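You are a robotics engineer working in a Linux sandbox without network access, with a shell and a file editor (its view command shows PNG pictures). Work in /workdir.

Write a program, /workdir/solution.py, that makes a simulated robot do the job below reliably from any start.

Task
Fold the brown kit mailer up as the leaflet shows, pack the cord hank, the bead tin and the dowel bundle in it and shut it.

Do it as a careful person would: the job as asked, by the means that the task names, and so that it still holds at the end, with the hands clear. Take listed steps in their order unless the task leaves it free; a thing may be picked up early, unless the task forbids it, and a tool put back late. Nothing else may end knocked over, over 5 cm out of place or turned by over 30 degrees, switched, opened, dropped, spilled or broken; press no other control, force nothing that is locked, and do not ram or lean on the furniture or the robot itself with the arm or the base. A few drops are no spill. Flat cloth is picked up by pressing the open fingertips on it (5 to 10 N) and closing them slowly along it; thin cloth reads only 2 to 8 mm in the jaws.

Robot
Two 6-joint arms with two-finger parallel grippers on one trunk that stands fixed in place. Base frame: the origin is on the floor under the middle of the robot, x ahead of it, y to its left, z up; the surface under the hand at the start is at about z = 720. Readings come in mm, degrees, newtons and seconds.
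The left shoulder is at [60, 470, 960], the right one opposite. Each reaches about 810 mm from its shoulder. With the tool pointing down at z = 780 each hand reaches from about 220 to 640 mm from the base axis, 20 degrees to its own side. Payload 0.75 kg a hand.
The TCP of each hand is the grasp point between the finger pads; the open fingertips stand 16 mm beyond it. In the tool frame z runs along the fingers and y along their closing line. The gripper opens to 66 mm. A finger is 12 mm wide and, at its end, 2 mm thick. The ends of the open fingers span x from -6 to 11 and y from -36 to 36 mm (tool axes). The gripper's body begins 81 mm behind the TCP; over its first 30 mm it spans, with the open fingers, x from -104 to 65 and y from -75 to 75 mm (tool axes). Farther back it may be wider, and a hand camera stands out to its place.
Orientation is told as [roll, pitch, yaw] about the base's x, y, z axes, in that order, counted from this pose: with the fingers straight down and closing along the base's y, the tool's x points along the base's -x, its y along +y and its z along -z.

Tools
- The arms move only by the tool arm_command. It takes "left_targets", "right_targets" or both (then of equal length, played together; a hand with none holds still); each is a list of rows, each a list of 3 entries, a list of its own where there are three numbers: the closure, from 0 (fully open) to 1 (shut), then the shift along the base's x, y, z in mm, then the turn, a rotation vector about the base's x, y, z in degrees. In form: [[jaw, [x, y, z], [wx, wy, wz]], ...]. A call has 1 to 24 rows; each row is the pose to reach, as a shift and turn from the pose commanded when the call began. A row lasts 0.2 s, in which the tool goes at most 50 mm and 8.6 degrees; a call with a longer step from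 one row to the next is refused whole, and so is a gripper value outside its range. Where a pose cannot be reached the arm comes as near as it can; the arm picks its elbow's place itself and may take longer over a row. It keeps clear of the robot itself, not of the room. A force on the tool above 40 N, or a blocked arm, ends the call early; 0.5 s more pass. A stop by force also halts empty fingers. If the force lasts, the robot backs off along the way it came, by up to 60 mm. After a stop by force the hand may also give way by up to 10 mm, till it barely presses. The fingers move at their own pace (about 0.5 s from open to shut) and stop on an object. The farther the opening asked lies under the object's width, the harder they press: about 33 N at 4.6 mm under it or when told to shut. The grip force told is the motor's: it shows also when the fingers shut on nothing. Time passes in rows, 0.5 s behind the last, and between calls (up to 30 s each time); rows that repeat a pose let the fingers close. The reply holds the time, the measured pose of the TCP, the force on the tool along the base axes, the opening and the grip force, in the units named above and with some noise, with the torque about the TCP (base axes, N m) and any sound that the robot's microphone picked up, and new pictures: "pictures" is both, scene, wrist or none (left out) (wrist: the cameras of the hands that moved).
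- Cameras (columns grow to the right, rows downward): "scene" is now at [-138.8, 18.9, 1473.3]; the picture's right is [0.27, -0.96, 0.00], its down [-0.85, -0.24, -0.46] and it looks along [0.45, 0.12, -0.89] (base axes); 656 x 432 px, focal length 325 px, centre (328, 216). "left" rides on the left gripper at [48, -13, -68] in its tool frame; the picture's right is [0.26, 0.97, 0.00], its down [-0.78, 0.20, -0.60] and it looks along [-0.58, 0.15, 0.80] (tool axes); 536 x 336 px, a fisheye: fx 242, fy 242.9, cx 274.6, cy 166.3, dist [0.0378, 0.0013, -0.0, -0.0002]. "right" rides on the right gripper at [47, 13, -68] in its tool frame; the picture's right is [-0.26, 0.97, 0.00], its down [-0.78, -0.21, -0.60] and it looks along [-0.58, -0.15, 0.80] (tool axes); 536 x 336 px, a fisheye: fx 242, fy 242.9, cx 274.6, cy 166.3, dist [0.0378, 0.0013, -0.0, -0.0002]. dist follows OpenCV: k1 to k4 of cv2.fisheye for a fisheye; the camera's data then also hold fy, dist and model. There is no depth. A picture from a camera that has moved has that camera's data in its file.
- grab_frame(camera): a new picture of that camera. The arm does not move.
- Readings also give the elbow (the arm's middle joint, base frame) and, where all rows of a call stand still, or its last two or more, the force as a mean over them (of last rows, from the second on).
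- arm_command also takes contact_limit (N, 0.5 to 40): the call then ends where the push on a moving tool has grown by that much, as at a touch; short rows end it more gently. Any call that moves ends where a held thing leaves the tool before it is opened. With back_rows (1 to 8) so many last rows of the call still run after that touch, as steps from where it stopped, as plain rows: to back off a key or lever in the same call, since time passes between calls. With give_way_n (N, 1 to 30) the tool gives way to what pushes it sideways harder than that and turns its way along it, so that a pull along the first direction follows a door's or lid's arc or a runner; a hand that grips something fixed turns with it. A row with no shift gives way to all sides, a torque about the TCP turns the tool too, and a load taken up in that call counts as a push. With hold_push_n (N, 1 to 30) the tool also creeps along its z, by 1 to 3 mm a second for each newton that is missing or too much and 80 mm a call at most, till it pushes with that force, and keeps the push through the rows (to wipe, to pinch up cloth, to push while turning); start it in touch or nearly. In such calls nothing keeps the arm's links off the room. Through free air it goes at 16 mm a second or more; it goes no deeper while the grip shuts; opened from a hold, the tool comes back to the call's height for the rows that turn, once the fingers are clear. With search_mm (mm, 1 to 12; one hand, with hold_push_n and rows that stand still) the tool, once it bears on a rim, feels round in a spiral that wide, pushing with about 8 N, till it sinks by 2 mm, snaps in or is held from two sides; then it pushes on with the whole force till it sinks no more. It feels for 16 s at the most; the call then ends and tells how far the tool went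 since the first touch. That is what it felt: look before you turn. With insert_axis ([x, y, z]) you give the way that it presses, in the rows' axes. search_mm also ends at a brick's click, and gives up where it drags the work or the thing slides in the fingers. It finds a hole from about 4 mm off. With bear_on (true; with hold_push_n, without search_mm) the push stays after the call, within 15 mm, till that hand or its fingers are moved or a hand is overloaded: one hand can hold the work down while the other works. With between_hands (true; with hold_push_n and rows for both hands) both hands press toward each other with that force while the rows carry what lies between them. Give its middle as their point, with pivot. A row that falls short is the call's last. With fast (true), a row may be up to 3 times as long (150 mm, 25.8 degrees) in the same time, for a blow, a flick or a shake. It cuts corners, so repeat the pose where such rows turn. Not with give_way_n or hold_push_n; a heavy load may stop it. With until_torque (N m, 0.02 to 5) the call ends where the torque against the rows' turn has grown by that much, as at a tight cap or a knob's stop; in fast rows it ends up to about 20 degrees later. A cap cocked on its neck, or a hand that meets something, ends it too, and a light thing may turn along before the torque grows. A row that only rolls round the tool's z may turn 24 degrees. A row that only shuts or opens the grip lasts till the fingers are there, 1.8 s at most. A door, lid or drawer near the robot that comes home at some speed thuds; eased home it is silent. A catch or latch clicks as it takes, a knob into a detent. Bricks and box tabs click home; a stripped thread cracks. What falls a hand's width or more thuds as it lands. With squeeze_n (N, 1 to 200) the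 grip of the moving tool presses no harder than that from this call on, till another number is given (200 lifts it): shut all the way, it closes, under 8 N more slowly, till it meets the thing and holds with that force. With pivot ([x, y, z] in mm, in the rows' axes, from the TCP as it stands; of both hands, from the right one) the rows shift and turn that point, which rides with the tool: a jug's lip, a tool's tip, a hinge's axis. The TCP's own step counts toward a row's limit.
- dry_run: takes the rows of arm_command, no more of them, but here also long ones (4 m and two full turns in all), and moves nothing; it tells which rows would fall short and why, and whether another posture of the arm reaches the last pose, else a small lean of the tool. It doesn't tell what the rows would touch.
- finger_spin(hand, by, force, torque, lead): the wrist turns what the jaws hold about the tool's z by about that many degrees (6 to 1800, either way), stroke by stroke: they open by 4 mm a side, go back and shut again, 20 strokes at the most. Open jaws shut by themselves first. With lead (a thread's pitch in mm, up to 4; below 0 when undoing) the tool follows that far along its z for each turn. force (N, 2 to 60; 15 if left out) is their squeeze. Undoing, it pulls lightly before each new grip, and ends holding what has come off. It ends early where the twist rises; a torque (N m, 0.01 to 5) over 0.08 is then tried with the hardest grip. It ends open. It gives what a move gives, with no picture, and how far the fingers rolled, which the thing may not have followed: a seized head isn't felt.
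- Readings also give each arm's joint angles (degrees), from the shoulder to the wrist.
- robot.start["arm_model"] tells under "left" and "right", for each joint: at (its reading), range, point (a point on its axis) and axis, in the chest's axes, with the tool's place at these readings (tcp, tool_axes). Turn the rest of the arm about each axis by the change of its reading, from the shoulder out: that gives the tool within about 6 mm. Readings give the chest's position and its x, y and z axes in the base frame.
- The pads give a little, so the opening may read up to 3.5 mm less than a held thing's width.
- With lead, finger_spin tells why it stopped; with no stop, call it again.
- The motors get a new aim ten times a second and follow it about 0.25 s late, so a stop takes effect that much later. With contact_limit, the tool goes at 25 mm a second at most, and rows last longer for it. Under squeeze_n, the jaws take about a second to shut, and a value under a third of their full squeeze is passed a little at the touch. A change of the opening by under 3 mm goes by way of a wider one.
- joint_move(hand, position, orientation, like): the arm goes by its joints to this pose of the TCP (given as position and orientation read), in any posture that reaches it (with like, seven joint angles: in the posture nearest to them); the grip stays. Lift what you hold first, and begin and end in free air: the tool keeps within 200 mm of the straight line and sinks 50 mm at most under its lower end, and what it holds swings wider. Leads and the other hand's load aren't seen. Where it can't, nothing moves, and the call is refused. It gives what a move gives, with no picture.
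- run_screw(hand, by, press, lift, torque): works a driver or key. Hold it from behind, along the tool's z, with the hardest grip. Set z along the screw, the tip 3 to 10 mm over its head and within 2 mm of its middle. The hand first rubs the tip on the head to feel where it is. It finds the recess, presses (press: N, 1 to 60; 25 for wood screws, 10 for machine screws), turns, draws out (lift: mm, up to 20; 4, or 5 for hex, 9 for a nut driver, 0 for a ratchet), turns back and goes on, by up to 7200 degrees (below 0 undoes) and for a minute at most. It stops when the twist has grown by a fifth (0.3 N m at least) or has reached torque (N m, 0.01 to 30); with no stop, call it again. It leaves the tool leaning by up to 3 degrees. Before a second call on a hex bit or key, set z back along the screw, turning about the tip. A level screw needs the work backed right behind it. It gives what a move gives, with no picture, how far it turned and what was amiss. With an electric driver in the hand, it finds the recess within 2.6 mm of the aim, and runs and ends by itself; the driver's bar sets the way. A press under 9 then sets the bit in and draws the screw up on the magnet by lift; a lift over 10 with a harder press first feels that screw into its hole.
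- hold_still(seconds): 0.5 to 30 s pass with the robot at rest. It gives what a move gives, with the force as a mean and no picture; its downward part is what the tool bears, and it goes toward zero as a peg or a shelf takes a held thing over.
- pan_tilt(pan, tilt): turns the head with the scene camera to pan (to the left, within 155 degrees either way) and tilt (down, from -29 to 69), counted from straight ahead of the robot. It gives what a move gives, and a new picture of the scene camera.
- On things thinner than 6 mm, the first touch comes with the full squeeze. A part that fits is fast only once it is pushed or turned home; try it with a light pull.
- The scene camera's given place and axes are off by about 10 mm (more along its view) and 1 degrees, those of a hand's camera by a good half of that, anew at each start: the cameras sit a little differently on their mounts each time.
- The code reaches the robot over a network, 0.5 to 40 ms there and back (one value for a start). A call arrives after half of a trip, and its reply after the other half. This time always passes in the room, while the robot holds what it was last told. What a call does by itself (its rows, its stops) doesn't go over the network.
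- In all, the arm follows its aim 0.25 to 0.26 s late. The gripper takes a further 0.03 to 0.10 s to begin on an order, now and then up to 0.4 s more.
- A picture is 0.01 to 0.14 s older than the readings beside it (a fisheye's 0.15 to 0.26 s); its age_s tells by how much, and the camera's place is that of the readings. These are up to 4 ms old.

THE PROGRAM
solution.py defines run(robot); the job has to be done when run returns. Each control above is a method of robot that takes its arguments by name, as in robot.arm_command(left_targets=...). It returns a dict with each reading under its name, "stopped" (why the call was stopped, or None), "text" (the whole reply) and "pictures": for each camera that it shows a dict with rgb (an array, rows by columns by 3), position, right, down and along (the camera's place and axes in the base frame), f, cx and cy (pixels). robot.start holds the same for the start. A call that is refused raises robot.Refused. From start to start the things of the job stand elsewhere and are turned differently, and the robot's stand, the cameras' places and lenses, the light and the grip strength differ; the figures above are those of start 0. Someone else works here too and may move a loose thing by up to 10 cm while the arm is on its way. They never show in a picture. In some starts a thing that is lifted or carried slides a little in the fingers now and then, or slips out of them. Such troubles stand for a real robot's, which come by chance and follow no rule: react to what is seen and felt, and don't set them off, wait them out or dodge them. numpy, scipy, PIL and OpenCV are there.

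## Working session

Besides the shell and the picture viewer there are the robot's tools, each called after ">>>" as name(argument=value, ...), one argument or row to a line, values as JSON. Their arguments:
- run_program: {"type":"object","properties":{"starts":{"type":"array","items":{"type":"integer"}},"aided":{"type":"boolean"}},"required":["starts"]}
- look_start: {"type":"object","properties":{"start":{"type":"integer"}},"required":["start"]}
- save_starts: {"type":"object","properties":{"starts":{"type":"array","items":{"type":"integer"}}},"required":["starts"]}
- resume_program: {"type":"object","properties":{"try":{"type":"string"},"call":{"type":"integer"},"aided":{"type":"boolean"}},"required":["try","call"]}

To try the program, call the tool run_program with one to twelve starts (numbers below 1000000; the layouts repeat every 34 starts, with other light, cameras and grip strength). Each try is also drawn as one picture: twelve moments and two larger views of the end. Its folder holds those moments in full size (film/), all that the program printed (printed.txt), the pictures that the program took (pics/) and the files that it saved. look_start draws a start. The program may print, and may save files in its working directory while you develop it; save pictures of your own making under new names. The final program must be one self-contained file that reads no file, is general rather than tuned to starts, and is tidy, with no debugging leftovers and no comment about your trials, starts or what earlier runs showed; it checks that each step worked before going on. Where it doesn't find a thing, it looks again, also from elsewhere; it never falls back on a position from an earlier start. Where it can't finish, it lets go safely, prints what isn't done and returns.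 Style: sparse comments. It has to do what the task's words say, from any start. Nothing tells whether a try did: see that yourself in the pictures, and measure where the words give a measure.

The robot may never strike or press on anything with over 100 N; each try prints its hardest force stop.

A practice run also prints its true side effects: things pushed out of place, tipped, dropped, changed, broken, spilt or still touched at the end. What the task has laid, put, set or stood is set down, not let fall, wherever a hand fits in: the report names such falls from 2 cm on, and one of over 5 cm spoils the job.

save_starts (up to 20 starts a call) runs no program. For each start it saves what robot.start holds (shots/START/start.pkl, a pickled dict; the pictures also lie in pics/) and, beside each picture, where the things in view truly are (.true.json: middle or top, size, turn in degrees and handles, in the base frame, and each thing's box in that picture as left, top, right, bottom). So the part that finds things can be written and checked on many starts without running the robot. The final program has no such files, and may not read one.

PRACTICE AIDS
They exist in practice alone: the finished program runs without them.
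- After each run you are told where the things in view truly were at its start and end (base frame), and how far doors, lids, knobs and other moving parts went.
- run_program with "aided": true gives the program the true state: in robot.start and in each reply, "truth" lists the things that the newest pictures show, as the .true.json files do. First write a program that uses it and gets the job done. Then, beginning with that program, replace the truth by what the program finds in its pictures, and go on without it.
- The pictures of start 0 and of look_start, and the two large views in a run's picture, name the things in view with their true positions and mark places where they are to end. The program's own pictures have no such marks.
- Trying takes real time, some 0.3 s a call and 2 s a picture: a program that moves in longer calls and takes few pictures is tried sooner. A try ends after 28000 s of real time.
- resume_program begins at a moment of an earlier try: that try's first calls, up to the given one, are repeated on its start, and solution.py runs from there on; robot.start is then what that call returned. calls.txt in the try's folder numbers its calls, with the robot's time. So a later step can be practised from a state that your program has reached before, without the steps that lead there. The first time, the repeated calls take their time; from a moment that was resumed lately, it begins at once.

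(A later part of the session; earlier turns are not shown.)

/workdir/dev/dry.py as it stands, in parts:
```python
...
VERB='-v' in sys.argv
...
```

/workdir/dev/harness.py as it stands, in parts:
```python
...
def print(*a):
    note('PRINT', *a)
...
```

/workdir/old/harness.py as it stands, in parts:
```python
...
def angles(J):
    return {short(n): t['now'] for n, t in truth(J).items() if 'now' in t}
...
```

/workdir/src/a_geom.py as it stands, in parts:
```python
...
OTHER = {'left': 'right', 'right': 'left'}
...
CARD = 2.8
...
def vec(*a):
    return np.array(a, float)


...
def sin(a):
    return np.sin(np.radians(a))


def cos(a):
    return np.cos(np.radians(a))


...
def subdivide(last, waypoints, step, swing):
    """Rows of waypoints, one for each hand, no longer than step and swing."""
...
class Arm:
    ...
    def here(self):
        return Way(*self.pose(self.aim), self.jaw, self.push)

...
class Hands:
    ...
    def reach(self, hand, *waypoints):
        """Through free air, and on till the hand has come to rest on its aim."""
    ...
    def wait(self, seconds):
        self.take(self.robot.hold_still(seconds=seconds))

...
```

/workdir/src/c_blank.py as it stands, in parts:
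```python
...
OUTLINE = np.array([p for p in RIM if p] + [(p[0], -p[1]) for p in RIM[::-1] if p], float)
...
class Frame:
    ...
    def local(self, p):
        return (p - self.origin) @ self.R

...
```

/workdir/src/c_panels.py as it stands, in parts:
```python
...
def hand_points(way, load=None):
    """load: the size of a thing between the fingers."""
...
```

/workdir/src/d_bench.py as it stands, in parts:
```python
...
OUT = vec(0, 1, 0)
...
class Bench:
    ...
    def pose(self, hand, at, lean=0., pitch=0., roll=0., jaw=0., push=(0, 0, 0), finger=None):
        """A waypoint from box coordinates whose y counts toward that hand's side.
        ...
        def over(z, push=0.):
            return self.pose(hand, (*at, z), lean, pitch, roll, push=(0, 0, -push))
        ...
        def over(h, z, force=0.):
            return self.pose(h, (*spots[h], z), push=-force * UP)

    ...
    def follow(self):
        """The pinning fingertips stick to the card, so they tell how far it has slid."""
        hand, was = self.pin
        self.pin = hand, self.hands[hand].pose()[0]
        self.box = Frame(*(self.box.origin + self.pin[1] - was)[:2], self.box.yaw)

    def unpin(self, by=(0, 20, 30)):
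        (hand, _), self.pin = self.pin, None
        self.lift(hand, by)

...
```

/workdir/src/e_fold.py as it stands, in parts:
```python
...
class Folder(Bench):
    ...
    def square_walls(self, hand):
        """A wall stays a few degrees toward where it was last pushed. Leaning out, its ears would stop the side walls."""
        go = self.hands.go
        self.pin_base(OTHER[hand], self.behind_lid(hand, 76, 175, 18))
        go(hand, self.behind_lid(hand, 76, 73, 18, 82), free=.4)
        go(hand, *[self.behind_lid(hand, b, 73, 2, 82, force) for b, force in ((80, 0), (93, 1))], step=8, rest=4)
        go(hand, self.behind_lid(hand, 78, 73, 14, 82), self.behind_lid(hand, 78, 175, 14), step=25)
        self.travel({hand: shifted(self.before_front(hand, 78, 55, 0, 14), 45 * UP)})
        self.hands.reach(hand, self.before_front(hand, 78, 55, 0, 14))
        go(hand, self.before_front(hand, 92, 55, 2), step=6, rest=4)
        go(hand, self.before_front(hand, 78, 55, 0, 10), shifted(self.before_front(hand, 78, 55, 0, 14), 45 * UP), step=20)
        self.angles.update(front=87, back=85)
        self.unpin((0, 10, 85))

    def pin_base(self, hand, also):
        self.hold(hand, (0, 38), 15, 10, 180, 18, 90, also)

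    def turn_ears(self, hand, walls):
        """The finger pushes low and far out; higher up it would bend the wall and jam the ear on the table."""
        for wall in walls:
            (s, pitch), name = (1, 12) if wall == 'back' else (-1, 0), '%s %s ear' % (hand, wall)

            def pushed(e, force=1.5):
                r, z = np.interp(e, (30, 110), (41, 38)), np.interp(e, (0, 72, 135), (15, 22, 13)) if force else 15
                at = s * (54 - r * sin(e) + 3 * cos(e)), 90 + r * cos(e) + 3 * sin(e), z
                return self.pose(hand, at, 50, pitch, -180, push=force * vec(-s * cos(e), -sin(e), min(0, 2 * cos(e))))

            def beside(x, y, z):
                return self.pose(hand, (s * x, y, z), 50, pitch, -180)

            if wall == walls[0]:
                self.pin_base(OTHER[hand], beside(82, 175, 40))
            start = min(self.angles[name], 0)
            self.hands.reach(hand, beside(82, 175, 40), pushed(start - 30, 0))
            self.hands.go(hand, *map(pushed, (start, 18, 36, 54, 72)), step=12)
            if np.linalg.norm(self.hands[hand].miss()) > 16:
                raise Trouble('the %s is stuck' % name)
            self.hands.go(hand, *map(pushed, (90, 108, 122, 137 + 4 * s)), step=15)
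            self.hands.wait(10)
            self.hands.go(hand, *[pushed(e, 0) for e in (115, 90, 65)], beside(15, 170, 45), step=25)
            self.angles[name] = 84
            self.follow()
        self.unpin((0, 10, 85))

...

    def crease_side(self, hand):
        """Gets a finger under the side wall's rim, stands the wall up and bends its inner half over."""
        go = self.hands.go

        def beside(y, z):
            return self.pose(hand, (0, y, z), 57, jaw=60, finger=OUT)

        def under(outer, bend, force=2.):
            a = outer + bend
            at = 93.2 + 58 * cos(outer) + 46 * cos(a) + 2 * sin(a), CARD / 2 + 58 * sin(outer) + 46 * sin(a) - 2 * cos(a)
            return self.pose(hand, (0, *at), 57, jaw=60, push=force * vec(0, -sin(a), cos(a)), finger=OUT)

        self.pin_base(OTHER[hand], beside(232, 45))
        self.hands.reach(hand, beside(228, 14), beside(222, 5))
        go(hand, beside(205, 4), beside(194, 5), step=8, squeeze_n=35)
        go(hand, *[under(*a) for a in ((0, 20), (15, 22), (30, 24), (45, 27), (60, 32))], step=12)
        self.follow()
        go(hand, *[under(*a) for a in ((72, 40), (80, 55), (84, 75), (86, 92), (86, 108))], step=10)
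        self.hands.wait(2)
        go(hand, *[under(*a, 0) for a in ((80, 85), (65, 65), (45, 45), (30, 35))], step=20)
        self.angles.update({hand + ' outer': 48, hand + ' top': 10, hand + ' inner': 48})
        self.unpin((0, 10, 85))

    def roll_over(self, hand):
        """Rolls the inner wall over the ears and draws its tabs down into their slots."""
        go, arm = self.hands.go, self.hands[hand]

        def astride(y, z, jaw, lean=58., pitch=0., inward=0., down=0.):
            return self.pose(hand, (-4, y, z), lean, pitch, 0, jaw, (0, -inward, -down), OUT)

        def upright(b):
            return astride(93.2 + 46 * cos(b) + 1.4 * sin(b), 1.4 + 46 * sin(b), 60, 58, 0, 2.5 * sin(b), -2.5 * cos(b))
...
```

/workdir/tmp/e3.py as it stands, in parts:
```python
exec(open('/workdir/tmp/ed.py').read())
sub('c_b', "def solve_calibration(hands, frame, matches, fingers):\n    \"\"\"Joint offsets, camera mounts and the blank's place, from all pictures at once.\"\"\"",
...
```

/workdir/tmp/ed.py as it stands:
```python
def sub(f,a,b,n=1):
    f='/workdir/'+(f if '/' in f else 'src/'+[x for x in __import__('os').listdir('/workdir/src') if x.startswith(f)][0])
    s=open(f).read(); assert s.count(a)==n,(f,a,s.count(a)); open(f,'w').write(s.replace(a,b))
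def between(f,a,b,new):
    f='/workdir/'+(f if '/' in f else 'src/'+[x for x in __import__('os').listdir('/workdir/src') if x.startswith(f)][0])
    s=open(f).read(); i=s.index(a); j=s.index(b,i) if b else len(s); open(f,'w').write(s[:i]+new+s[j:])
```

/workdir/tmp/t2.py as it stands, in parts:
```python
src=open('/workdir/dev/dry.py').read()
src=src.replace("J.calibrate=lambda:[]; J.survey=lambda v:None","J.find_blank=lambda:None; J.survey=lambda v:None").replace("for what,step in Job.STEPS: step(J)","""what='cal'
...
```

View /workdir/runs/076_start7/film.png

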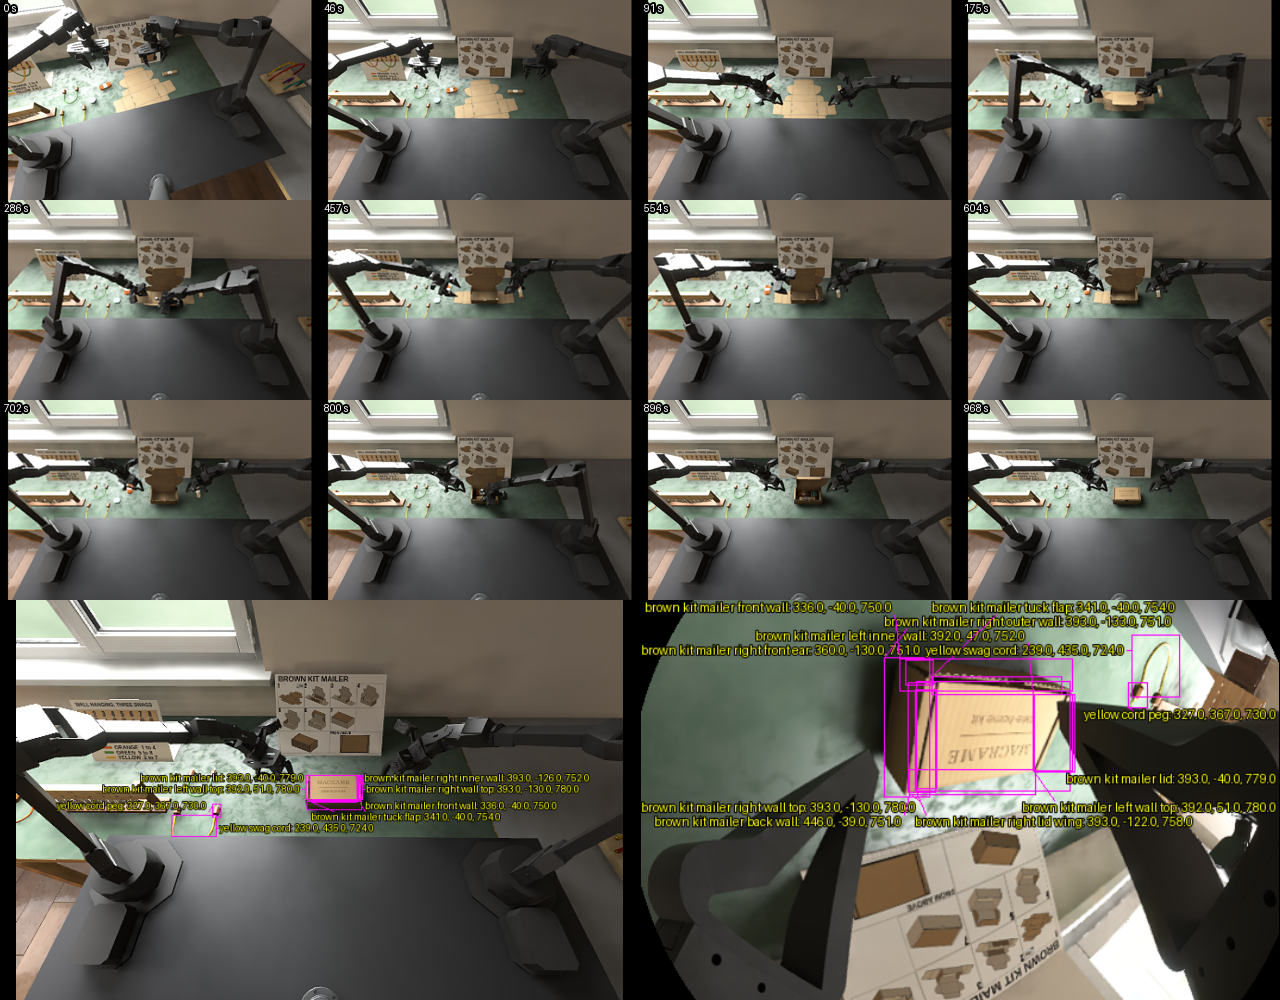

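```bash
cd /workdir; python3 dev/lg.py 076_start30 219 249 'rO|rT|rI|B|F|rFE|rBE' | cut -c1-190 | grep -v -E 'travel|look_down|hold:'; echo;  python3 dev/lg.py 076_start11 210 236 'rO|rT|rI|B|F|rFE|rBE' | cut -c1-190 | grep -v -E 'travel|look_down|hold:'
```

```text
220 crease_side:1061 R(-2 -205 29.5)e(-2 0 -1)f(-7 -2 5)g60 box 408 23 721 2/0 B=85 F=87 rI=22 rT=1
221 crease_side:1062 R(-0 -178 30.9)e(-0 -0 1)f(-6 -2 5)g60 box 408 23 721 2/0 B=85 F=87 rBE=86 rFE=80 rI=22 rT=1
222 crease_side:1063 R(-1 -102 123.3)e(-1 4 0)f(0 -1 -5)g60 box 408 23 721 2/0 B=85 F=84 rBE=86 rFE=83 rI=38 rO=56 rT=10
223 crease_side:1065 R(-1 -31 84.9)e(-1 5 10)f(-9 -3 15)g58 box 408 23 721 2/0 B=85 F=83 rBE=89 rI=86 rO=89 rT=14
224 crease_side:1066 L(1 36 4.4)e(1 -2 1)f(2 -2 25)g0 R(-1 -30 85.0)e(-1 5 10)f(-8 -4 14)g58 box 408 23 721 2/0 B=85 F=83 rBE=89 rI=86 rO=90 rT=14
225 crease_side:1067 R(1 -148 96.7)e(1 0 0)f(2 1 3)g60 box 408 23 721 2/0 B=85 F=83 rBE=86 rFE=80 rI=47 rO=47 rT=4
226 unpin:734 L(2 48 87.9)e(2 0 -0)f(5 -5 -5)g0 box 408 23 721 2/0 B=85 F=83 rBE=86 rI=47 rO=47 rT=4
234 roll_over:1085 R(-4 -124 52.1)e(-0 -0 1)f(-6 -4 6)g60 box 409 22 721 2/0 B=85 F=82 rBE=86 rFE=81 rI=71 rO=54 rT=8
235 roll_over:1086 R(-7 -77 74.0)e(-3 3 1)f(-9 -9 7)g60 box 408 22 721 2/0 B=84 F=81 rBE=91 rFE=91 rI=47 rO=90 rT=4
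236 roll_over:1088 R(-3 -74 51.8)e(1 3 7)f(7 5 -1)g41 box 408 23 721 2/0 B=84 F=81 rBE=99 rFE=96 rI=92 rO=91 rT=13
237 roll_over:1089 R(-1 -83 40.8)e(3 2 5)f(6 8 -2)g25 box 409 23 721 2/0 B=84 F=81 rBE=89 rFE=89 rI=131 rO=90 rT=11 stopped in row 4 (right hand): the held thing left the tool; the commanded
238 roll_over:1089 L(-1 38 4.7)e(-1 0 2)f(-0 2 25)g0 R(-4 -82 40.4)e(-0 3 5)f(-4 -7 4)g22 box 407 23 721 1/0 B=84 F=81 rBE=90 rFE=90 rI=135 rO=90 rT=11
239 roll_over:1090 R(-10 -86 40.5)e(-6 3 -2)f(-5 -6 -4)g17 box 404 22 721 -1/0 B=84 F=82 rBE=90 rFE=90 rI=133 rO=90 rT=22
240 roll_over:1093 R(-10 -88 40.3)e(-6 2 -5)f(10 15 -14)g13 box 402 21 721 -2/0 B=84 F=82 rBE=90 rFE=90 rI=128 rO=90 rT=38
241 roll_over:1098 R(-10 -90 38.8)e(-6 1 -0)f(-1 1 18)g10 box 402 21 721 -2/0 B=84 F=82 rBE=90 rFE=90 rI=125 rO=90 rT=50
242 roll_over:1098 R(-10 -90 38.0)e(-6 0 0)f(-1 4 26)g9 box 402 21 721 -2/0 B=84 F=82 rBE=90 rFE=90 rI=122 rO=90 rT=57
243 roll_over:1098 R(-10 -90 37.7)e(-6 -0 1)f(-4 -4 28)g8 box 402 21 721 -2/0 B=84 F=82 rBE=90 rFE=90 rI=120 rO=90 rT=60
244 roll_over:1098 R(-10 -90 37.6)e(-6 0 1)f(-3 -2 33)g8 box 402 21 721 -1/0 B=84 F=82 rBE=90 rFE=90 rI=119 rO=90 rT=60
245 roll_over:1098 R(-10 -90 37.5)e(-6 0 1)f(-5 -4 34)g8 box 402 21 721 -1/0 B=84 F=82 rBE=90 rFE=90 rI=119 rO=90 rT=61
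246 roll_over:1098 R(-10 -90 37.2)e(-6 0 1)f(-5 -4 34)g8 box 402 21 721 -1/0 B=84 F=82 rBE=90 rFE=90 rI=118 rO=90 rT=61
247 roll_over:1098 R(-10 -90 37.2)e(-6 0 1)f(-4 -3 33)g8 box 402 21 721 -1/0 B=84 F=82 rBE=90 rFE=90 rI=118 rO=90 rT=62
248 roll_over:1101 R(-10 -88 41.7)e(0 2 4)f(2 5 -6)g34 box 402 21 721 -1/0 B=84 F=82 rBE=89 rFE=89 rI=101 rO=87 rT=44
249 roll_over:1102 R(-5 -94 85.6)e(-1 -4 1)f(1 -0 -5)g34 box 402 21 721 -1/0 B=84 F=82 rBE=86 rFE=80 rI=75 rO=52 rT=34

210 crease_side:1061 R(2 -206 33.8)e(2 -0 4)f(-12 -6 20)g58 box 403 18 721 4/0 B=84 F=85 rBE=87 rI=14 rT=2
211 crease_side:1061 R(3 -205 33.8)e(3 0 4)f(-3 -4 19)g57 box 403 18 721 4/0 B=84 F=85 rBE=87 rI=14 rT=2
212 crease_side:1062 R(12 -189 33.9)e(12 -11 4)f(-6 -9 19)g58 box 403 18 721 4/0 B=84 F=85 rBE=87 rFE=86 rI=14 rO=1 rT=2
213 crease_side:1063 R(-5 -105 115.5)e(-5 2 -7)f(-2 -3 -7)g60 box 403 18 721 4/0 B=84 F=85 rBE=87 rFE=86 rI=24 rO=64 rT=10
214 crease_side:1065 R(0 -34 78.6)e(0 2 3)f(-10 -8 18)g58 box 403 18 721 4/0 B=84 F=84 rBE=91 rFE=91 rI=17 rO=90 rT=90
215 crease_side:1066 L(2 37 5.4)e(2 -1 2)f(3 -3 24)g0 R(1 -33 78.6)e(1 2 3)f(-10 -8 17)g58 box 403 19 721 4/0 B=84 F=84 rBE=91 rFE=91 rI=17 rO=90 rT=91
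216 crease_side:1067 R(-2 -148 90.7)e(-2 0 -6)f(3 1 3)g60 box 403 19 721 4/0 B=84 F=84 rBE=87 rFE=86 rI=17 rO=49 rT=50
217 unpin:734 L(1 46 88.9)e(1 -2 1)f(7 -8 -5)g0 box 403 19 721 4/0 F=84 rBE=87 rFE=86 rI=17 rO=49 rT=50
225 roll_over:1085 R(-5 -123 48.4)e(-1 1 -3)f(-7 -4 6)g60 box 403 18 721 4/0 B=84 F=84 rBE=87 rFE=86 rI=19 rO=54 rT=63
226 roll_over:1085 R(-5 -124 48.9)e(-1 0 -3)f(-2 -1 -6)g60 box 403 18 721 4/0 B=84 F=84 rBE=87 rFE=86 rI=19 rO=55 rT=61
227 roll_over:1085 R(-5 -124 49.8)e(-1 -0 -2)f(-1 -1 -6)g60 box 403 18 721 4/0 B=84 F=84 rBE=87 rFE=86 rI=19 rO=55 rT=60
228 roll_over:1086 R(-6 -81 72.3)e(-2 -1 -1)f(-9 -10 8)g60 box 403 18 721 4/0 B=84 F=84 rBE=92 rFE=92 rI=17 rO=91 rT=50
229 roll_over:1088 R(-5 -76 46.5)e(-1 1 1)f(7 7 -4)g41 box 403 19 721 4/0 B=84 F=84 rBE=98 rFE=98 rI=26 rO=91 rT=81
230 roll_over:1089 R(0 -84 37.4)e(4 1 2)f(4 6 0)g25 box 403 19 721 4/0 B=84 F=84 rBE=90 rFE=91 rI=56 rO=89 rT=89 stopped in row 4 (right hand): the held thing left the tool; the commanded po
231 roll_over:1089 L(2 38 5.5)e(2 -0 2)f(-2 4 24)g0 R(-4 -85 37.3)e(0 -0 2)f(-2 -4 4)g20 box 404 19 721 4/0 B=84 F=84 rBE=90 rFE=90 rI=63 rO=90 rT=91
232 roll_over:1090 R(-7 -90 39.7)e(-3 -1 -3)f(-5 -7 -2)g13 box 402 18 721 3/0 B=84 F=84 rBE=89 rFE=89 rI=90 rO=89 rT=79
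233 roll_over:1093 R(-7 -92 41.2)e(-3 -1 -4)f(-1 -2 -9)g8 box 401 18 722 3/0 B=84 F=84 rBE=90 rFE=90 rI=110 rO=90 rT=70
234 roll_over:1098 R(-8 -91 40.0)e(-4 -1 -0)f(0 2 18)g9 box 401 18 721 3/0 B=84 F=84 rBE=90 rFE=90 rI=103 rO=90 rT=77
235 roll_over:1098 R(-8 -91 38.9)e(-4 -1 -0)f(2 4 22)g9 box 401 18 721 3/0 B=84 F=84 rBE=89 rFE=89 rI=99 rO=90 rT=81 heard: click, click
236 roll_over:1101 R(-9 -91 40.4)e(-1 0 2)f(1 2 -7)g34 box 401 18 721 3/0 B=84 F=84 rBE=89 rFE=89 rI=98 rO=90 rT=81
```

```bash
cd /workdir; cat dev/model.py dev/dry.py; python3 dev/lg.py 076_start0 268 272 'lO|lT|lI|ch' | cut -c1-220; python3 dev/lg.py 076_start30 148 158 'F|rFE' | cut -c1-190
```

```text
import glob, pickle
exec(''.join(open(f).read() for f in sorted(glob.glob('/workdir/src/*.py'))))
from scipy.spatial import cKDTree, ConvexHull
np.set_printoptions(precision=1, suppress=True, linewidth=200)
def note(*a): print(*a)
def loft(secs):
    "secs: (z,x0,x1,y0,y1)"
    return np.array([(x,y,z) for z,x0,x1,y0,y1 in secs for x in (x0,x1) for y in (y0,y1)],float)
def parts(hand,gap):
    g=gap/2; out={}
    for s,n in ((1,'f+'),(-1,'f-')):
        out[n]=loft([(15.6,-1.2,8.3,s*(g-.4),s*(g+1.1)),(-30,-17,19,s*(g+3.6),s*(g+17.3))])
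        out['r'+n[1]]=loft([(-30,-17,19,s*(g+3.6),s*(g+17.3)),(-55,-24,31,s*(g+4),s*(g+26)),(-81,-24,25,s*(g+4),s*(g+28))])
    c=-13*SIDE[hand]
    out['rail']=loft([(-81,-30,22,-75,75),(-111,-30,22,-75,75)])
    out['house']=loft([(-95,-104,0,-26,26),(-142,-104,0,-26,26)])
    out['cam']=loft([(-64,40,66,c-17,c+17),(-95,20,66,c-17,c+17)])
    out['wrist']=loft([(-111,-36,36,-36,36),(-235,-36,36,-36,36)])
    return out
_c={}
def surface(V,d=4.):
    h=ConvexHull(V); P=[]
    for a,b,c in V[h.simplices]:
        n=int(max(np.linalg.norm(b-a),np.linalg.norm(c-a),np.linalg.norm(c-b))/d)+1
        i,j=np.meshgrid(np.arange(n+1),np.arange(n+1)); k=i+j<=n
        P.append(a+np.outer(i[k]/n,b-a)+np.outer(j[k]/n,c-a))
    P=np.vstack(P); _,u=np.unique(np.round(P/(d*.7)),axis=0,return_index=True)
    return np.vstack([P[u],V])
def cloud(hand,w):
    k=(hand,int(round(w.jaw or 0)))
    if k not in _c: _c[k]={n:surface(V,2.5 if n[0]=='f' else 5.) for n,V in parts(hand,k[1]).items()}
    return {n:w.p+(P-TIP)@w.R.T for n,P in _c[k].items()}
def to_panel(P,name,place):
    p,R=place; L=(P-p)@R; poly=PANELS[name][3][:,:2]
    d=np.full(len(P),1e9); ins=np.ones(len(P),bool); e0,e1=poly[1]-poly[0],poly[2]-poly[1]; sg=np.sign(e0[0]*e1[1]-e0[1]*e1[0])
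    for a,b in zip(poly,np.roll(poly,-1,0)):
        t=b-a; u=np.clip((L[:,:2]-a)@t/(t@t),0,1); d=np.minimum(d,np.linalg.norm(L[:,:2]-a-u[:,None]*t,axis=1))
        ins&=sg*(t[0]*(L[:,1]-a[1])-t[1]*(L[:,0]-a[0]))>=0
    d[ins]=0
    return np.hypot(d,np.maximum(np.abs(L[:,2]-1.4)-1.4,0))
class FakeArm(Arm):
    def __init__(s,n): s.name,s.side,s.offset=n,SIDE[n],np.zeros(6)
class FakeJob(Job):
    def __init__(s,box): s.box=box; s.hands={h:FakeArm(h) for h in SIDE}
def check(J,ways,angles={},lim=10,tag=''):
    "ways: hand->Way (base frame)"
    pl=folded(angles); C={h:cloud(h,w) for h,w in ways.items()}; s=tag
    for h,w in ways.items():
        s+=' |%s m%.0f'%(h[0],J.hands[h].margin(w.p,w.R))
        for n,P in C[h].items():
            L=J.box.local(P)
            if n[0]!='f' and L[:,2].min()<lim+10: s+=' %s/table %.0f'%(n,L[:,2].min())
            deck=np.hypot(np.maximum(P[:,0]-150,0),np.maximum(P[:,2]-895,0)).min()
            if deck<25: s+=' %s/deck %.0f'%(n,deck)
            for k in PANELS:
                if abs(pl[k][1][2,2]-1)<1e-6 and abs(pl[k][0][2])<1e-6: continue
                d=to_panel(L,k,pl[k]).min()
                if d<lim: s+=' %s/%s %.0f'%(n,k.replace('left ','l').replace('right ','r').replace(' ',''),d)
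    if len(C)==2:
        A,B=(np.vstack(list(c.values())) for c in C.values()); s+=' |hh %.0f'%cKDTree(A).query(B)[0].min()
    print(s)
def draw(J,ways,angles={},size=330,k=.62,extra=()):
    pl=folded(angles); faces=[]
    for n,(p,R) in pl.items(): faces.append((p+PANELS[n][3]@R.T,(110,160,200)))
    for h,w in ways.items():
        for n,V in parts(h,w.jaw or 0).items():
            V=J.box.local(w.p+(V-TIP)@w.R.T)
            for t in ConvexHull(V).simplices: faces.append((V[t],(200,120,90) if h=='left' else (90,110,210)))
    ims=[]
    for r,u,o in (((0,-1,0),(0,0,1),.85),((1,0,0),(0,0,1),.85),((0,-1,0),(1,0,0),.58)):
        r,u=vec(*r),vec(*u); f=np.cross(u,r); im=np.full((size,size,3),255,np.uint8)
        for V,c in sorted(faces,key=lambda a:-(a[0]@f).mean()):
            px=np.int32(np.c_[size/2+k*V@r,size*o-k*V@u]*16); n=unit(np.cross(V[1]-V[0],V[2]-V[0])+1e-9)
            cv2.fillPoly(im,[px],[int(x*(.6+.4*abs(n@unit(f+.4*r-.6*u)))) for x in c],cv2.LINE_AA,4)
            if c[2]==200: cv2.polylines(im,[px],True,(20,60,90),1,cv2.LINE_AA,4)
        ims.append(im)
    return np.hstack(ims)
def gaps(J,h,w,angles,skip=()):
    "smallest clearance and what it is between; skip: (part prefix, panel substring)"
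    pl=folded(angles); best=(99,'')
    for n,P in cloud(h,w).items():
        L=J.box.local(P[::2])
        if n[0]!='f': best=min(best,(L[:,2].min()-3,n+'/table'))
        for k in PANELS:
            if abs(pl[k][1][2,2]-1)<1e-6 and abs(pl[k][0][2])<1e-6: continue
            if any(n.startswith(a) and b in k for a,b in skip): continue
            c=pl[k][0]+pl[k][1]@PANELS[k][3].mean(0)
            if np.linalg.norm(L-c,axis=1).min()>130: continue
            best=min(best,(to_panel(L,k,pl[k]).min(),n+'/'+k))
    return best
def rank(J,h,make,options,skip=(),top=6,other=None):
    "make(option) -> list of (Way, angles)"
    res=[]; T=cKDTree(np.vstack(list(cloud(OTHER[h],other).values()))) if other else None
    for o in options:
        seq=make(*o); q=np.array([J.hands[h].joints(w.p,w.R) for w,_ in seq])
        m=min((q-JOINT_LOW).min(),(JOINT_HIGH-q).min())
        if m<4 or (len(q)>1 and np.abs(np.diff(q,axis=0)).max()>100): continue
        g=min(gaps(J,h,w,a,skip)+(i,) for i,(w,a) in enumerate(seq))
        if T: g=min(g,min((T.query(np.vstack(list(cloud(h,w).values())))[0].min()-8,'hand',i) for i,(w,a) in enumerate(seq)))
        res.append((round(g[0],1),round(m),o,g[1:]))
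    for r in sorted(res,reverse=True)[:top]: print('  ',r)
# offline pass over layouts: ideal arms, no contact; reports reach problems and clearances
import sys,pickle,glob,json,time,traceback
exec(''.join(open(f).read() for f in sorted(glob.glob('/workdir/src/*.py'))))
np.set_printoptions(precision=1,suppress=True,linewidth=200)
class Fake:
    Refused=KeyError
    def __init__(s,st): s.start=st; s.r=dict(st); s.clock=0; s.n=0; s.out=[]; s.stuck={}
    def arm_command(s,**kw):
        J=s.J; f=sys._getframe(1); names=[]
        while f: names.append(f.f_code.co_name); loc=f.f_locals if f.f_code.co_name in('take','put') else locals().get('loc'); f=f.f_back
        for h in SIDE:
            a=J.hands[h]; p,R=forward(h,a.aim); s.r[h+'_position']=p; s.r[h+'_orientation']=Rotation.from_matrix(R@DOWN).as_euler('xyz',degrees=True)
            if h+'_targets' in kw:
                g=66*(1-kw[h+'_targets'][-1][0]); n=len(kw[h+'_targets'])
                if g<.5: g=SIZES[loc['name']][1] if loc else 8.4 if 'roll_over' in names else 2.8
                s.r[h+'_finger_gap']=g
        s.clock+=.5+.2*n; s.n+=1; who=[x for x in names if x not in('send','move','go','reach','lift','travel','views','hold')][0]
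        P=[hand_points(J.hands[h].here()) for h in SIDE]; d=cKDTree(P[0]).query(P[1],distance_upper_bound=40)[0].min()
        if d<18: s.out.append('%s hands %.0f'%(who,d))
        for h,p in zip(SIDE,P):
            d=np.hypot(np.maximum(p[:,0]-168,0),np.maximum(p[:,2]-880,0)).min()
            if d<8: s.out.append('%s %s deck %.0f'%(who,h,d))
        return dict(s.r,stopped=None,text='',pictures={h:None for h in SIDE})
    def hold_still(s,seconds): s.clock+=seconds; return dict(s.r,stopped=None,text='')
class Dry(Job):
    def views(s,goals): s.travel(goals); return []
    def look_down(s): return None
    def fit(s,views,changed): return s.box,s.angles
    def locate(s,name,views): pass
    def route(s,hand,goal,others):
        path=Job.route(s,hand,goal,others); ob=s.obstacles(hand,*others); load=SIZES.get(s.hands.carrying) if s.hands[hand].jaw<1 else None
        r=[s.room([w],ob,15,load) for w in [s.hands[hand].here()]+path]
        if min(r)<min(7,r[0]-1.5,r[-1]-1.5): s.robot.out.append('route %s %s %.0f (%.0f %.0f)'%(sys._getframe(3).f_code.co_name,hand,min(r),r[0],r[-1]))
        return path
    def pry(s,hand,x,crease,length,top,force):
        s.hands.go(hand,s.pry_start(hand,x,crease+length),*[s.pose(hand,(x,crease+length*cos(a),length*sin(a)),6,jaw=56,finger=OUT) for a in (0,top)])
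    def withdraw(s): raise RuntimeError(traceback.format_exc()[-700:])
    def park(s,name,busy):
        was=s.places[name].values(); Job.park(s,name,busy); s.robot.out.append('park %s %s>%s'%(name[:4],np.int32(was),np.int32(s.places[name].values())))
    def put(s,hand,name,way,above):
        Job.put(s,hand,name,way,above)
        if VERB: print('   put',name,s.box.local(way.p),s.box.R.T@way.R[:,2],s.box.R.T@way.R[:,0])
VERB='-v' in sys.argv
for k in [int(a) for a in sys.argv[1:] if a.isdigit()] or range(34):
    st=pickle.load(open(f'/workdir/shots/{k}/start.pkl','rb')); T={}
    for f in glob.glob(f'/workdir/shots/{k}/pics/*.true.json'):
        d=json.load(open(f))
        for t in (d if isinstance(d,list) else d.get('things',d)): T[t['name']]=t
    r=Fake(st); J=r.J=Dry(r); m=T['brown kit mailer']; J.box=Frame(*m['centre'][:2],m['yaw']+90); t0=time.time()
    J.places={n:Frame(*T[n]['centre'][:2],T[n]['yaw']) for n in SIZES}
    J.clutter=np.array([(327,600,TABLE)]+[(*t['centre'][:2],TABLE) for n,t in T.items() if 'peg' in n])
    J.far=max(580,J.box(np.c_[OUTLINE,OUTLINE[:,0]*0])[:,0].max(),max(footprint(n,p)[:,0].max() for n,p in J.places.items()))
    J.calibrate=lambda:(J.press_card(J.box),J.leave_card(),[])[2]; J.survey=lambda v:None
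    try:
        J.hands.move({h:[Way(vec(330,330*SIDE[h],950),DOWN,66)] for h in SIDE})
        for what,step in Job.STEPS: step(J)
    except Exception as e: r.out.append('FAIL %s: %s'%(what,e if isinstance(e,(RuntimeError,Trouble)) else traceback.format_exc()[-600:]))
    print(k,'%d calls %.0f s cpu %.0f:'%(r.n,r.clock,time.time()-t0),'; '.join(dict.fromkeys(r.out)),flush=True)
268 crease_side:1061 L(5 208 38.9)e(5 3 9)f(-12 6 24)g58 box 396 22 721 1/0 lI=16 ch=(363, 298, 733, -177, 9)
269 crease_side:1061 L(7 208 39.1)e(7 3 9)f(-2 5 27)g57 box 396 22 721 1/0 lI=16 ch=(364, 296, 733, -176, 8)
270 crease_side:1061 L(7 208 39.2)e(7 2 9)f(-1 9 31)g57 box 396 22 721 1/0 lI=16 ch=(364, 296, 733, -176, 8)
271 crease_side:1062 L(13 200 41.2)e(13 22 11)f(3 -2 2)g60 box 396 22 721 1/0 lI=16 ch=(368, 287, 732, -175, 5) stopped in row 4 (left hand): the force on the tool passed its limit at 40 N (the readings are from after th
272 withdraw:749 L(8 251 88.3)e(-1 3 -4)f(6 -0 -7)g66 box 396 23 721 1/0 lI=16 ch=(365, 292, 730, -175, 0)
148 turn_ears:1036 L(-1 36 4.6)e(-1 -2 2)f(2 -3 23)g0 R(25 -61 8.6)e(-3 1 -4)f(-5 -4 4)g0 box 408 22 721 2/0 F=86 rFE=-2
149 turn_ears:1037 R(15 -168 43.9)e(0 2 -1)f(7 3 -8)g0 box 408 22 721 2/0 F=86 rFE=-2
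150 turn_ears:1031 R(-82 -122 14.4)e(-4 1 -1)f(-5 -4 6)g0 box 408 22 721 2/0 F=86 rFE=-2
151 turn_ears:1031 R(-80 -121 14.3)e(-2 2 -1)f(-6 -3 5)g0 box 408 22 721 2/0 F=86 rFE=-2
152 turn_ears:1031 R(-78 -123 14.3)e(1 0 -1)f(-4 -3 0)g0 box 408 22 721 2/0 F=86 rFE=-2
153 turn_ears:1032 R(-16 -106 22.1)e(2 -1 0)f(-7 -5 5)g0 box 408 22 721 2/0 F=83 rFE=72
154 turn_ears:1035 R(-28 -65 10.5)e(-4 1 -3)f(-5 -5 6)g0 box 408 22 721 2/0 F=84 rFE=135
155 turn_ears:1036 L(-0 36 4.6)e(-1 -2 2)f(1 -2 24)g0 R(-27 -64 10.2)e(-3 2 -3)f(-4 -4 5)g0 box 408 22 721 2/0 F=84 rFE=135
156 turn_ears:1037 R(-13 -171 46.7)e(2 -1 2)f(7 3 -8)g0 box 408 22 721 2/0 F=83 rFE=80
157 unpin:734 L(-2 49 87.3)e(-2 1 -1)f(6 -7 -5)g0 box 408 22 721 2/0 F=83 rFE=80
158 travel:692 L(-45 112 141.5)e(30 -31 -35)f(8 -8 -4)g66 R(-34 -171 115.8)e(41 -28 -61)f(-1 -0 -8)g66 box 408 22 721 2/0 rFE=80
```

```bash
cd /workdir; cat > tmp/p.py <<'EOF'
exec(open('/workdir/tmp/ed.py').read())
between('e', "    def crease_side(self, hand):", "    def roll_over(self, hand):", '''    def crease_side(self, hand):
        """Gets a finger under the side wall's rim, stands the wall up and bends it over.
        The finger bears close to the two creases at the top, or only the farther one would give."""
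        go = self.hands.go

        def beside(y, z):
            return self.pose(hand, (0, y, z), 57, jaw=60, finger=OUT)

        def under(outer, bend, r, force=2.):
            a = outer + bend
            at = 93.2 + 58 * cos(outer) + r * cos(a) + 2 * sin(a), CARD / 2 + 58 * sin(outer) + r * sin(a) - 2 * cos(a)
            return self.pose(hand, (0, *at), 57, jaw=60, push=force * vec(0, -sin(a), cos(a)), finger=OUT)

        self.pin_base(OTHER[hand], beside(228, 45))
        self.hands.reach(hand, beside(226, 14), beside(221, 5))
        go(hand, beside(205, 4), beside(194, 5), step=8, squeeze_n=35)
        go(hand, *[under(*a) for a in ((0, 20, 44), (15, 20, 38), (30, 19, 32), (45, 18, 26), (60, 17, 23))], step=10)
        self.follow()
        go(hand, under(75, 17, 22), under(87, 20, 22, 3), under(89, 45, 22, 5), under(89, 70, 23, 6), under(89, 97, 25, 6), step=6)
        self.hands.wait(2)
        go(hand, under(86, 75, 27, 0), under(70, 55, 32, 0), under(48, 42, 38, 0), under(30, 35, 46, 0), step=15)
        self.angles.update({hand + ' outer': 48, hand + ' top': 50, hand + ' inner': 20})
        self.unpin((0, 10, 85))

''')
sub('e', "137 + 4 * s)), step=15)\n            self.hands.wait(10)", "140 + 2 * s)), step=15)\n            self.hands.wait(15)")
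EOF
python3 tmp/p.py
cat > tmp/low.py <<'EOF'
import sys
src=open('/workdir/dev/dry.py').read()
exec(src[:src.index("VERB='-v'")]); VERB=False
LOW=[]
_move=Hands.move
def move(self,paths,**kw):
    J=self.robot.J; f=sys._getframe(1); names=[]
    while f: names.append(f.f_code.co_name); f=f.f_back
    who=[x for x in names if x not in('send','move','go','reach','lift','travel','views','hold','pin_base','unpin')][0]
    for h,ws in paths.items():
        for (w,) in subdivide([self[h].here()],zip(ws),10,5):
            P=J.box.local(hand_points(w)); P=P[P[:,2]<25]
            if len(P): LOW.append((who,h,P))
    return _move(self,paths,**kw)
Hands.move=move
sys.argv=['x','7']
exec(src[src.index("VERB='-v'"):])
res={}
for who,h,P in LOW: res.setdefault((who,h),[]).append(P)
im=np.full((760,900,3),255,np.uint8)
px=lambda P: np.int32(np.c_[450-1.2*P[:,1],420-1.2*P[:,0]])
cv2.polylines(im,[px(OUTLINE)],True,(0,0,0))
for i,((who,h),Ps) in enumerate(res.items()):
    P=np.vstack(Ps)
    if who in('take','put','drag','press_card','leave_card'): continue
    print(who,h,P.min(0)[:2],P.max(0)[:2],'lowest beyond 240:',P[np.abs(P[:,1])>240][:,2].min() if (np.abs(P[:,1])>240).any() else '')
    c=tuple(int(v) for v in np.random.RandomState(hash(who)%999).randint(0,220,3))
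    for p in np.unique(px(P),axis=0): cv2.circle(im,tuple(map(int,p)),1,c,-1)
for y in range(-350,351,50): cv2.putText(im,str(y),(int(450-1.2*y)-12,750),0,.4,(0,0,0))
for x in range(-200,301,50): cv2.putText(im,str(x),(0,int(420-1.2*x)),0,.4,(0,0,0))
cv2.imwrite('/workdir/tmp/low.png',im)
EOF
python3 tmp/low.py
python3 - <<'EOF'
import glob,json
for k in range(34):
    T={};P=[]
    for f in glob.glob(f'/workdir/shots/{k}/pics/*.true.json'):
        d=json.load(open(f))
        for t in (d if isinstance(d,list) else d.get('things',d)):
            T[t['name']]=t
            if 'peg' in t['name']: P.append(tuple(int(v) for v in t['centre'][:2]))
    g=lambda n:(int(T[n]['centre'][0]),int(T[n]['centre'][1]),int(T[n]['yaw']))
    print(k,'box',g('brown kit mailer'),'hank',g('cord hank'),'tin',g('bead tin')[:2],'dow',g('dowel bundle'),'pegs',sorted(set(P),key=lambda p:p[1])[:2])
EOF
```

```text
7 324 calls 822 s cpu 8: park dowe [ 448 -257   89]>[ 450 -290    0]; park cord [456 221 -76]>[460 260   0]; roll_over hands 15; roll_over hands 13; roll_over hands 12; put hands 16
lift_lid left [-19.5  15.6] [180.2  67.2] lowest beyond 240: 
pry right [ -87.1 -224.5] [186.6 -70.4] lowest beyond 240: 
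lift_lid right [ 140.5 -249.4] [202.6 -87.3] lowest beyond 240: 19.37211173401738
raise_back left [-20.2 154.1] [  6.9 182.2] lowest beyond 240: 
raise_back right [ -23.8 -129.9] [ -14.2 -127.8] lowest beyond 240: 
lift_front left [-43.1  18.9] [-11.6  56.3] lowest beyond 240: 
lift_front right [-116.9 -260.7] [ -54.5 -105.2] lowest beyond 240: 19.053268565187068
raise_front left [ -5.1 118.9] [ 26.4 156.3] lowest beyond 240: 
raise_front right [-119.2   30.3] [-99.3  44.5] lowest beyond 240: 
turn_ears left [-111.4   34.4] [ 83.4 259.6] lowest beyond 240: 13.8060201791576
turn_ears right [-111.4 -259.6] [ 83.4 -34.4] lowest beyond 240: 13.8060201791576
square_walls right [-16.4 -53.2] [  6.  -34.4] lowest beyond 240: 
pry_side left [-16.4  34.4] [ 6.  53.2] lowest beyond 240: 
crease_side left [-27.5  34.4] [ 33.5 329. ] lowest beyond 240: 9.702000773244777
crease_side right [ -27.5 -329. ] [ 33.5 -34.4] lowest beyond 240: 9.702000773244777
roll_over left [-16.4  34.4] [ 6.  53.2] lowest beyond 240: 
pry_side right [-16.4 -53.2] [  6.  -34.4] lowest beyond 240: 
pry left [-10.1 146. ] [ 12.6 224.5] lowest beyond 240: 
roll_over right [-16.4 -53.2] [  6.  -34.4] lowest beyond 240: 
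fold_tuck left [-13.1 284.3] [-13.1 284.3] lowest beyond 240: 24.15992597937918
shut left [-78.  204.5] [-26.  204.5] lowest beyond 240: 
0 box (267, 48, -91) hank (363, 245, 143) tin (518, 270) dow (355, -247, 6) pegs [(327, 367)]
1 box (379, -1, -58) hank (491, 312, -153) tin (321, 296) dow (547, -303, 34) pegs []
2 box (353, -34, -76) hank (417, 266, -65) tin (543, 184) dow (525, -220, 12) pegs []
3 box (308, 97, -78) hank (514, 314, -18) tin (319, 347) dow (378, -204, -136) pegs [(327, 417), (492, 468)]
4 box (348, -2, -82) hank (635, 168, 73) tin (604, 278) dow (568, -299, 166) pegs [(427, 317)]
5 box (306, 39, -92) hank (303, 325, 0) tin (531, 259) dow (461, -281, -86) pegs [(377, 417)]
6 box (314, -36, -109) hank (506, 164, 173) tin (449, 292) dow (495, -322, 64) pegs []
7 box (307, -37, -80) hank (456, 221, -76) tin (360, 311) dow (448, -257, 89) pegs []
8 box (310, -10, -99) hank (454, 370, -153) tin (410, 267) dow (435, -277, 140) pegs []
9 box (326, 46, -85) hank (383, 362, -64) tin (496, 369) dow (532, -147, -83) pegs [(377, 467), (542, 518)]
10 box (303, 36, -102) hank (494, 154, 1) tin (533, 232) dow (499, -254, -25) pegs []
11 box (282, 123, -98) hank (538, 281, -85) tin (443, 304) dow (408, -199, 103) pegs [(327, 417), (492, 468)]
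12 box (351, 23, -99) hank (561, 195, 16) tin (461, 411) dow (554, -204, -41) pegs []
13 box (331, 7, -121) hank (517, 220, -129) tin (418, 315) dow (399, -301, 177) pegs []
14 box (343, 16, -91) hank (587, 211, -115) tin (462, 215) dow (479, -205, -31) pegs []
15 box (263, -130, -108) hank (404, 172, -134) tin (480, 22) dow (415, -389, 65) pegs []
16 box (279, -84, -107) hank (479, 55, -109) tin (431, 168) dow (482, -342, -110) pegs []
17 box (271, 4, -67) hank (519, 240, 97) tin (332, 283) dow (396, -259, 68) pegs [(327, 367), (492, 418)]
18 box (298, -60, -74) hank (483, 176, 139) tin (374, 189) dow (495, -381, 143) pegs []
19 box (298, 55, -116) hank (529, 265, -61) tin (440, 331) dow (344, -212, 89) pegs []
20 box (282, -105, -101) hank (315, 170, 141) tin (495, 84) dow (436, -321, 153) pegs [(327, 267)]
21 box (315, -25, -100) hank (464, 184, 1) tin (563, 276) dow (330, -298, -32) pegs [(327, 367)]
22 box (255, 64, -98) hank (516, 271, 108) tin (438, 381) dow (486, -170, 23) pegs []
23 box (282, 138, -102) hank (528, 389, 69) tin (433, 296) dow (438, -190, 140) pegs [(327, 467)]
24 box (319, -47, -97) hank (490, 165, -179) tin (565, 242) dow (395, -361, -21) pegs []
25 box (284, -128, -68) hank (343, 106, 11) tin (357, 203) dow (443, -347, -121) pegs []
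26 box (314, 117, -109) hank (503, 351, -163) tin (530, 276) dow (463, -222, 103) pegs [(377, 467)]
27 box (324, 98, -89) hank (582, 289, 117) tin (391, 367) dow (530, -124, 70) pegs []
28 box (326, 22, -55) hank (483, 303, -61) tin (403, 270) dow (526, -211, -119) pegs [(327, 417), (492, 468)]
29 box (320, 11, -120) hank (424, 289, -149) tin (257, 243) dow (370, -285, 78) pegs []
30 box (300, 156, -123) hank (501, 425, 30) tin (509, 316) dow (479, -193, 166) pegs [(327, 467), (492, 518)]
31 box (348, 32, -75) hank (410, 279, 98) tin (482, 324) dow (538, -269, 158) pegs []
32 box (333, -71, -61) hank (580, 199, -103) tin (309, 169) dow (518, -376, -107) pegs [(377, 267)]
33 box (244, 111, -78) hank (540, 274, 102) tin (416, 349) dow (434, -171, -32) pegs [(327, 417), (492, 468)]
```

View /workdir/tmp/low.png

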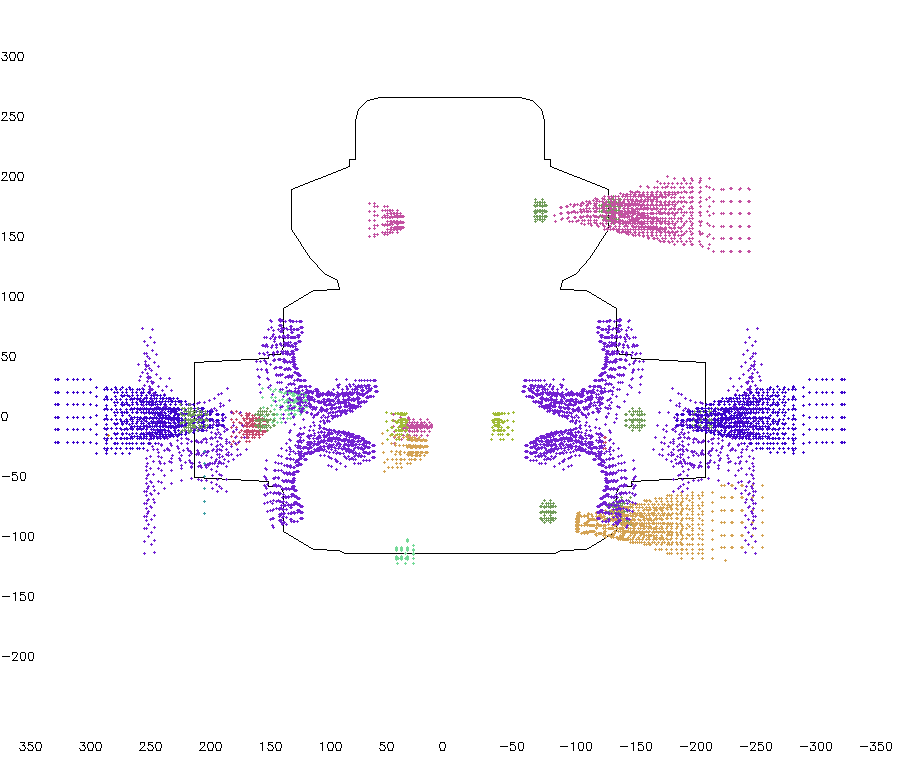

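```bash
cd /workdir; python3 - <<'EOF'
import glob,pickle,json,re
P={}
for f in glob.glob('/workdir/runs/*/log.pkl'):
    k=int(re.search(r'start(\d+)',f)[1])%34
    try: L=pickle.load(open(f,'rb'))
    except Exception: continue
    for e in L:
        if isinstance(e,dict):
            for n,t in e.get('truth',{}).items():
                if 'peg' in n: P.setdefault(k,set()).add((int(t['centre'][0]),int(t['centre'][1])))
for k in sorted(P): print(k,sorted(P[k],key=lambda p:p[1])[:4])
for k in range(34):
    for f in glob.glob(f'/workdir/shots/{k}/pics/*scene*.true.json'):
        d=json.load(open(f)); d=d if isinstance(d,list) else d.get('things',d)
        o=[(t['name'][:14],*[int(v) for v in t['centre'][:2]]) for t in d if not re.search('kit mailer|hank|tin|dowel|peg',t['name'])]
        if o: print(k,o)
EOF
python3 - <<'EOF'
import cv2,glob,numpy as np
ims=[cv2.imread(glob.glob(f'/workdir/shots/{k}/pics/*scene.png')[0])[40:300] for k in (15,25,16,18,20,32)]
cv2.imwrite('/workdir/tmp/a.png',np.vstack([np.hstack(ims[i:i+2]) for i in (0,2,4)]))
EOF
```

```text
0 [(327, 367), (492, 418), (327, 503)]
7 [(327, 367), (492, 418), (327, 503)]
11 [(327, 417), (492, 468), (327, 553)]
15 [(328, 266), (327, 267), (492, 318), (492, 402)]
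23 [(327, 467), (492, 518)]
30 [(327, 467), (492, 518)]
4 [('yellow swag co', 339, 385)]
9 [('yellow swag co', 289, 535), ('green swag cor', 472, 560)]
11 [('green swag cor', 422, 510)]
17 [('green swag cor', 422, 460)]
26 [('yellow swag co', 289, 535)]
30 [('green swag cor', 422, 560), ('yellow swag co', 239, 535)]
33 [('green swag cor', 422, 510), ('yellow swag co', 239, 485)]
```

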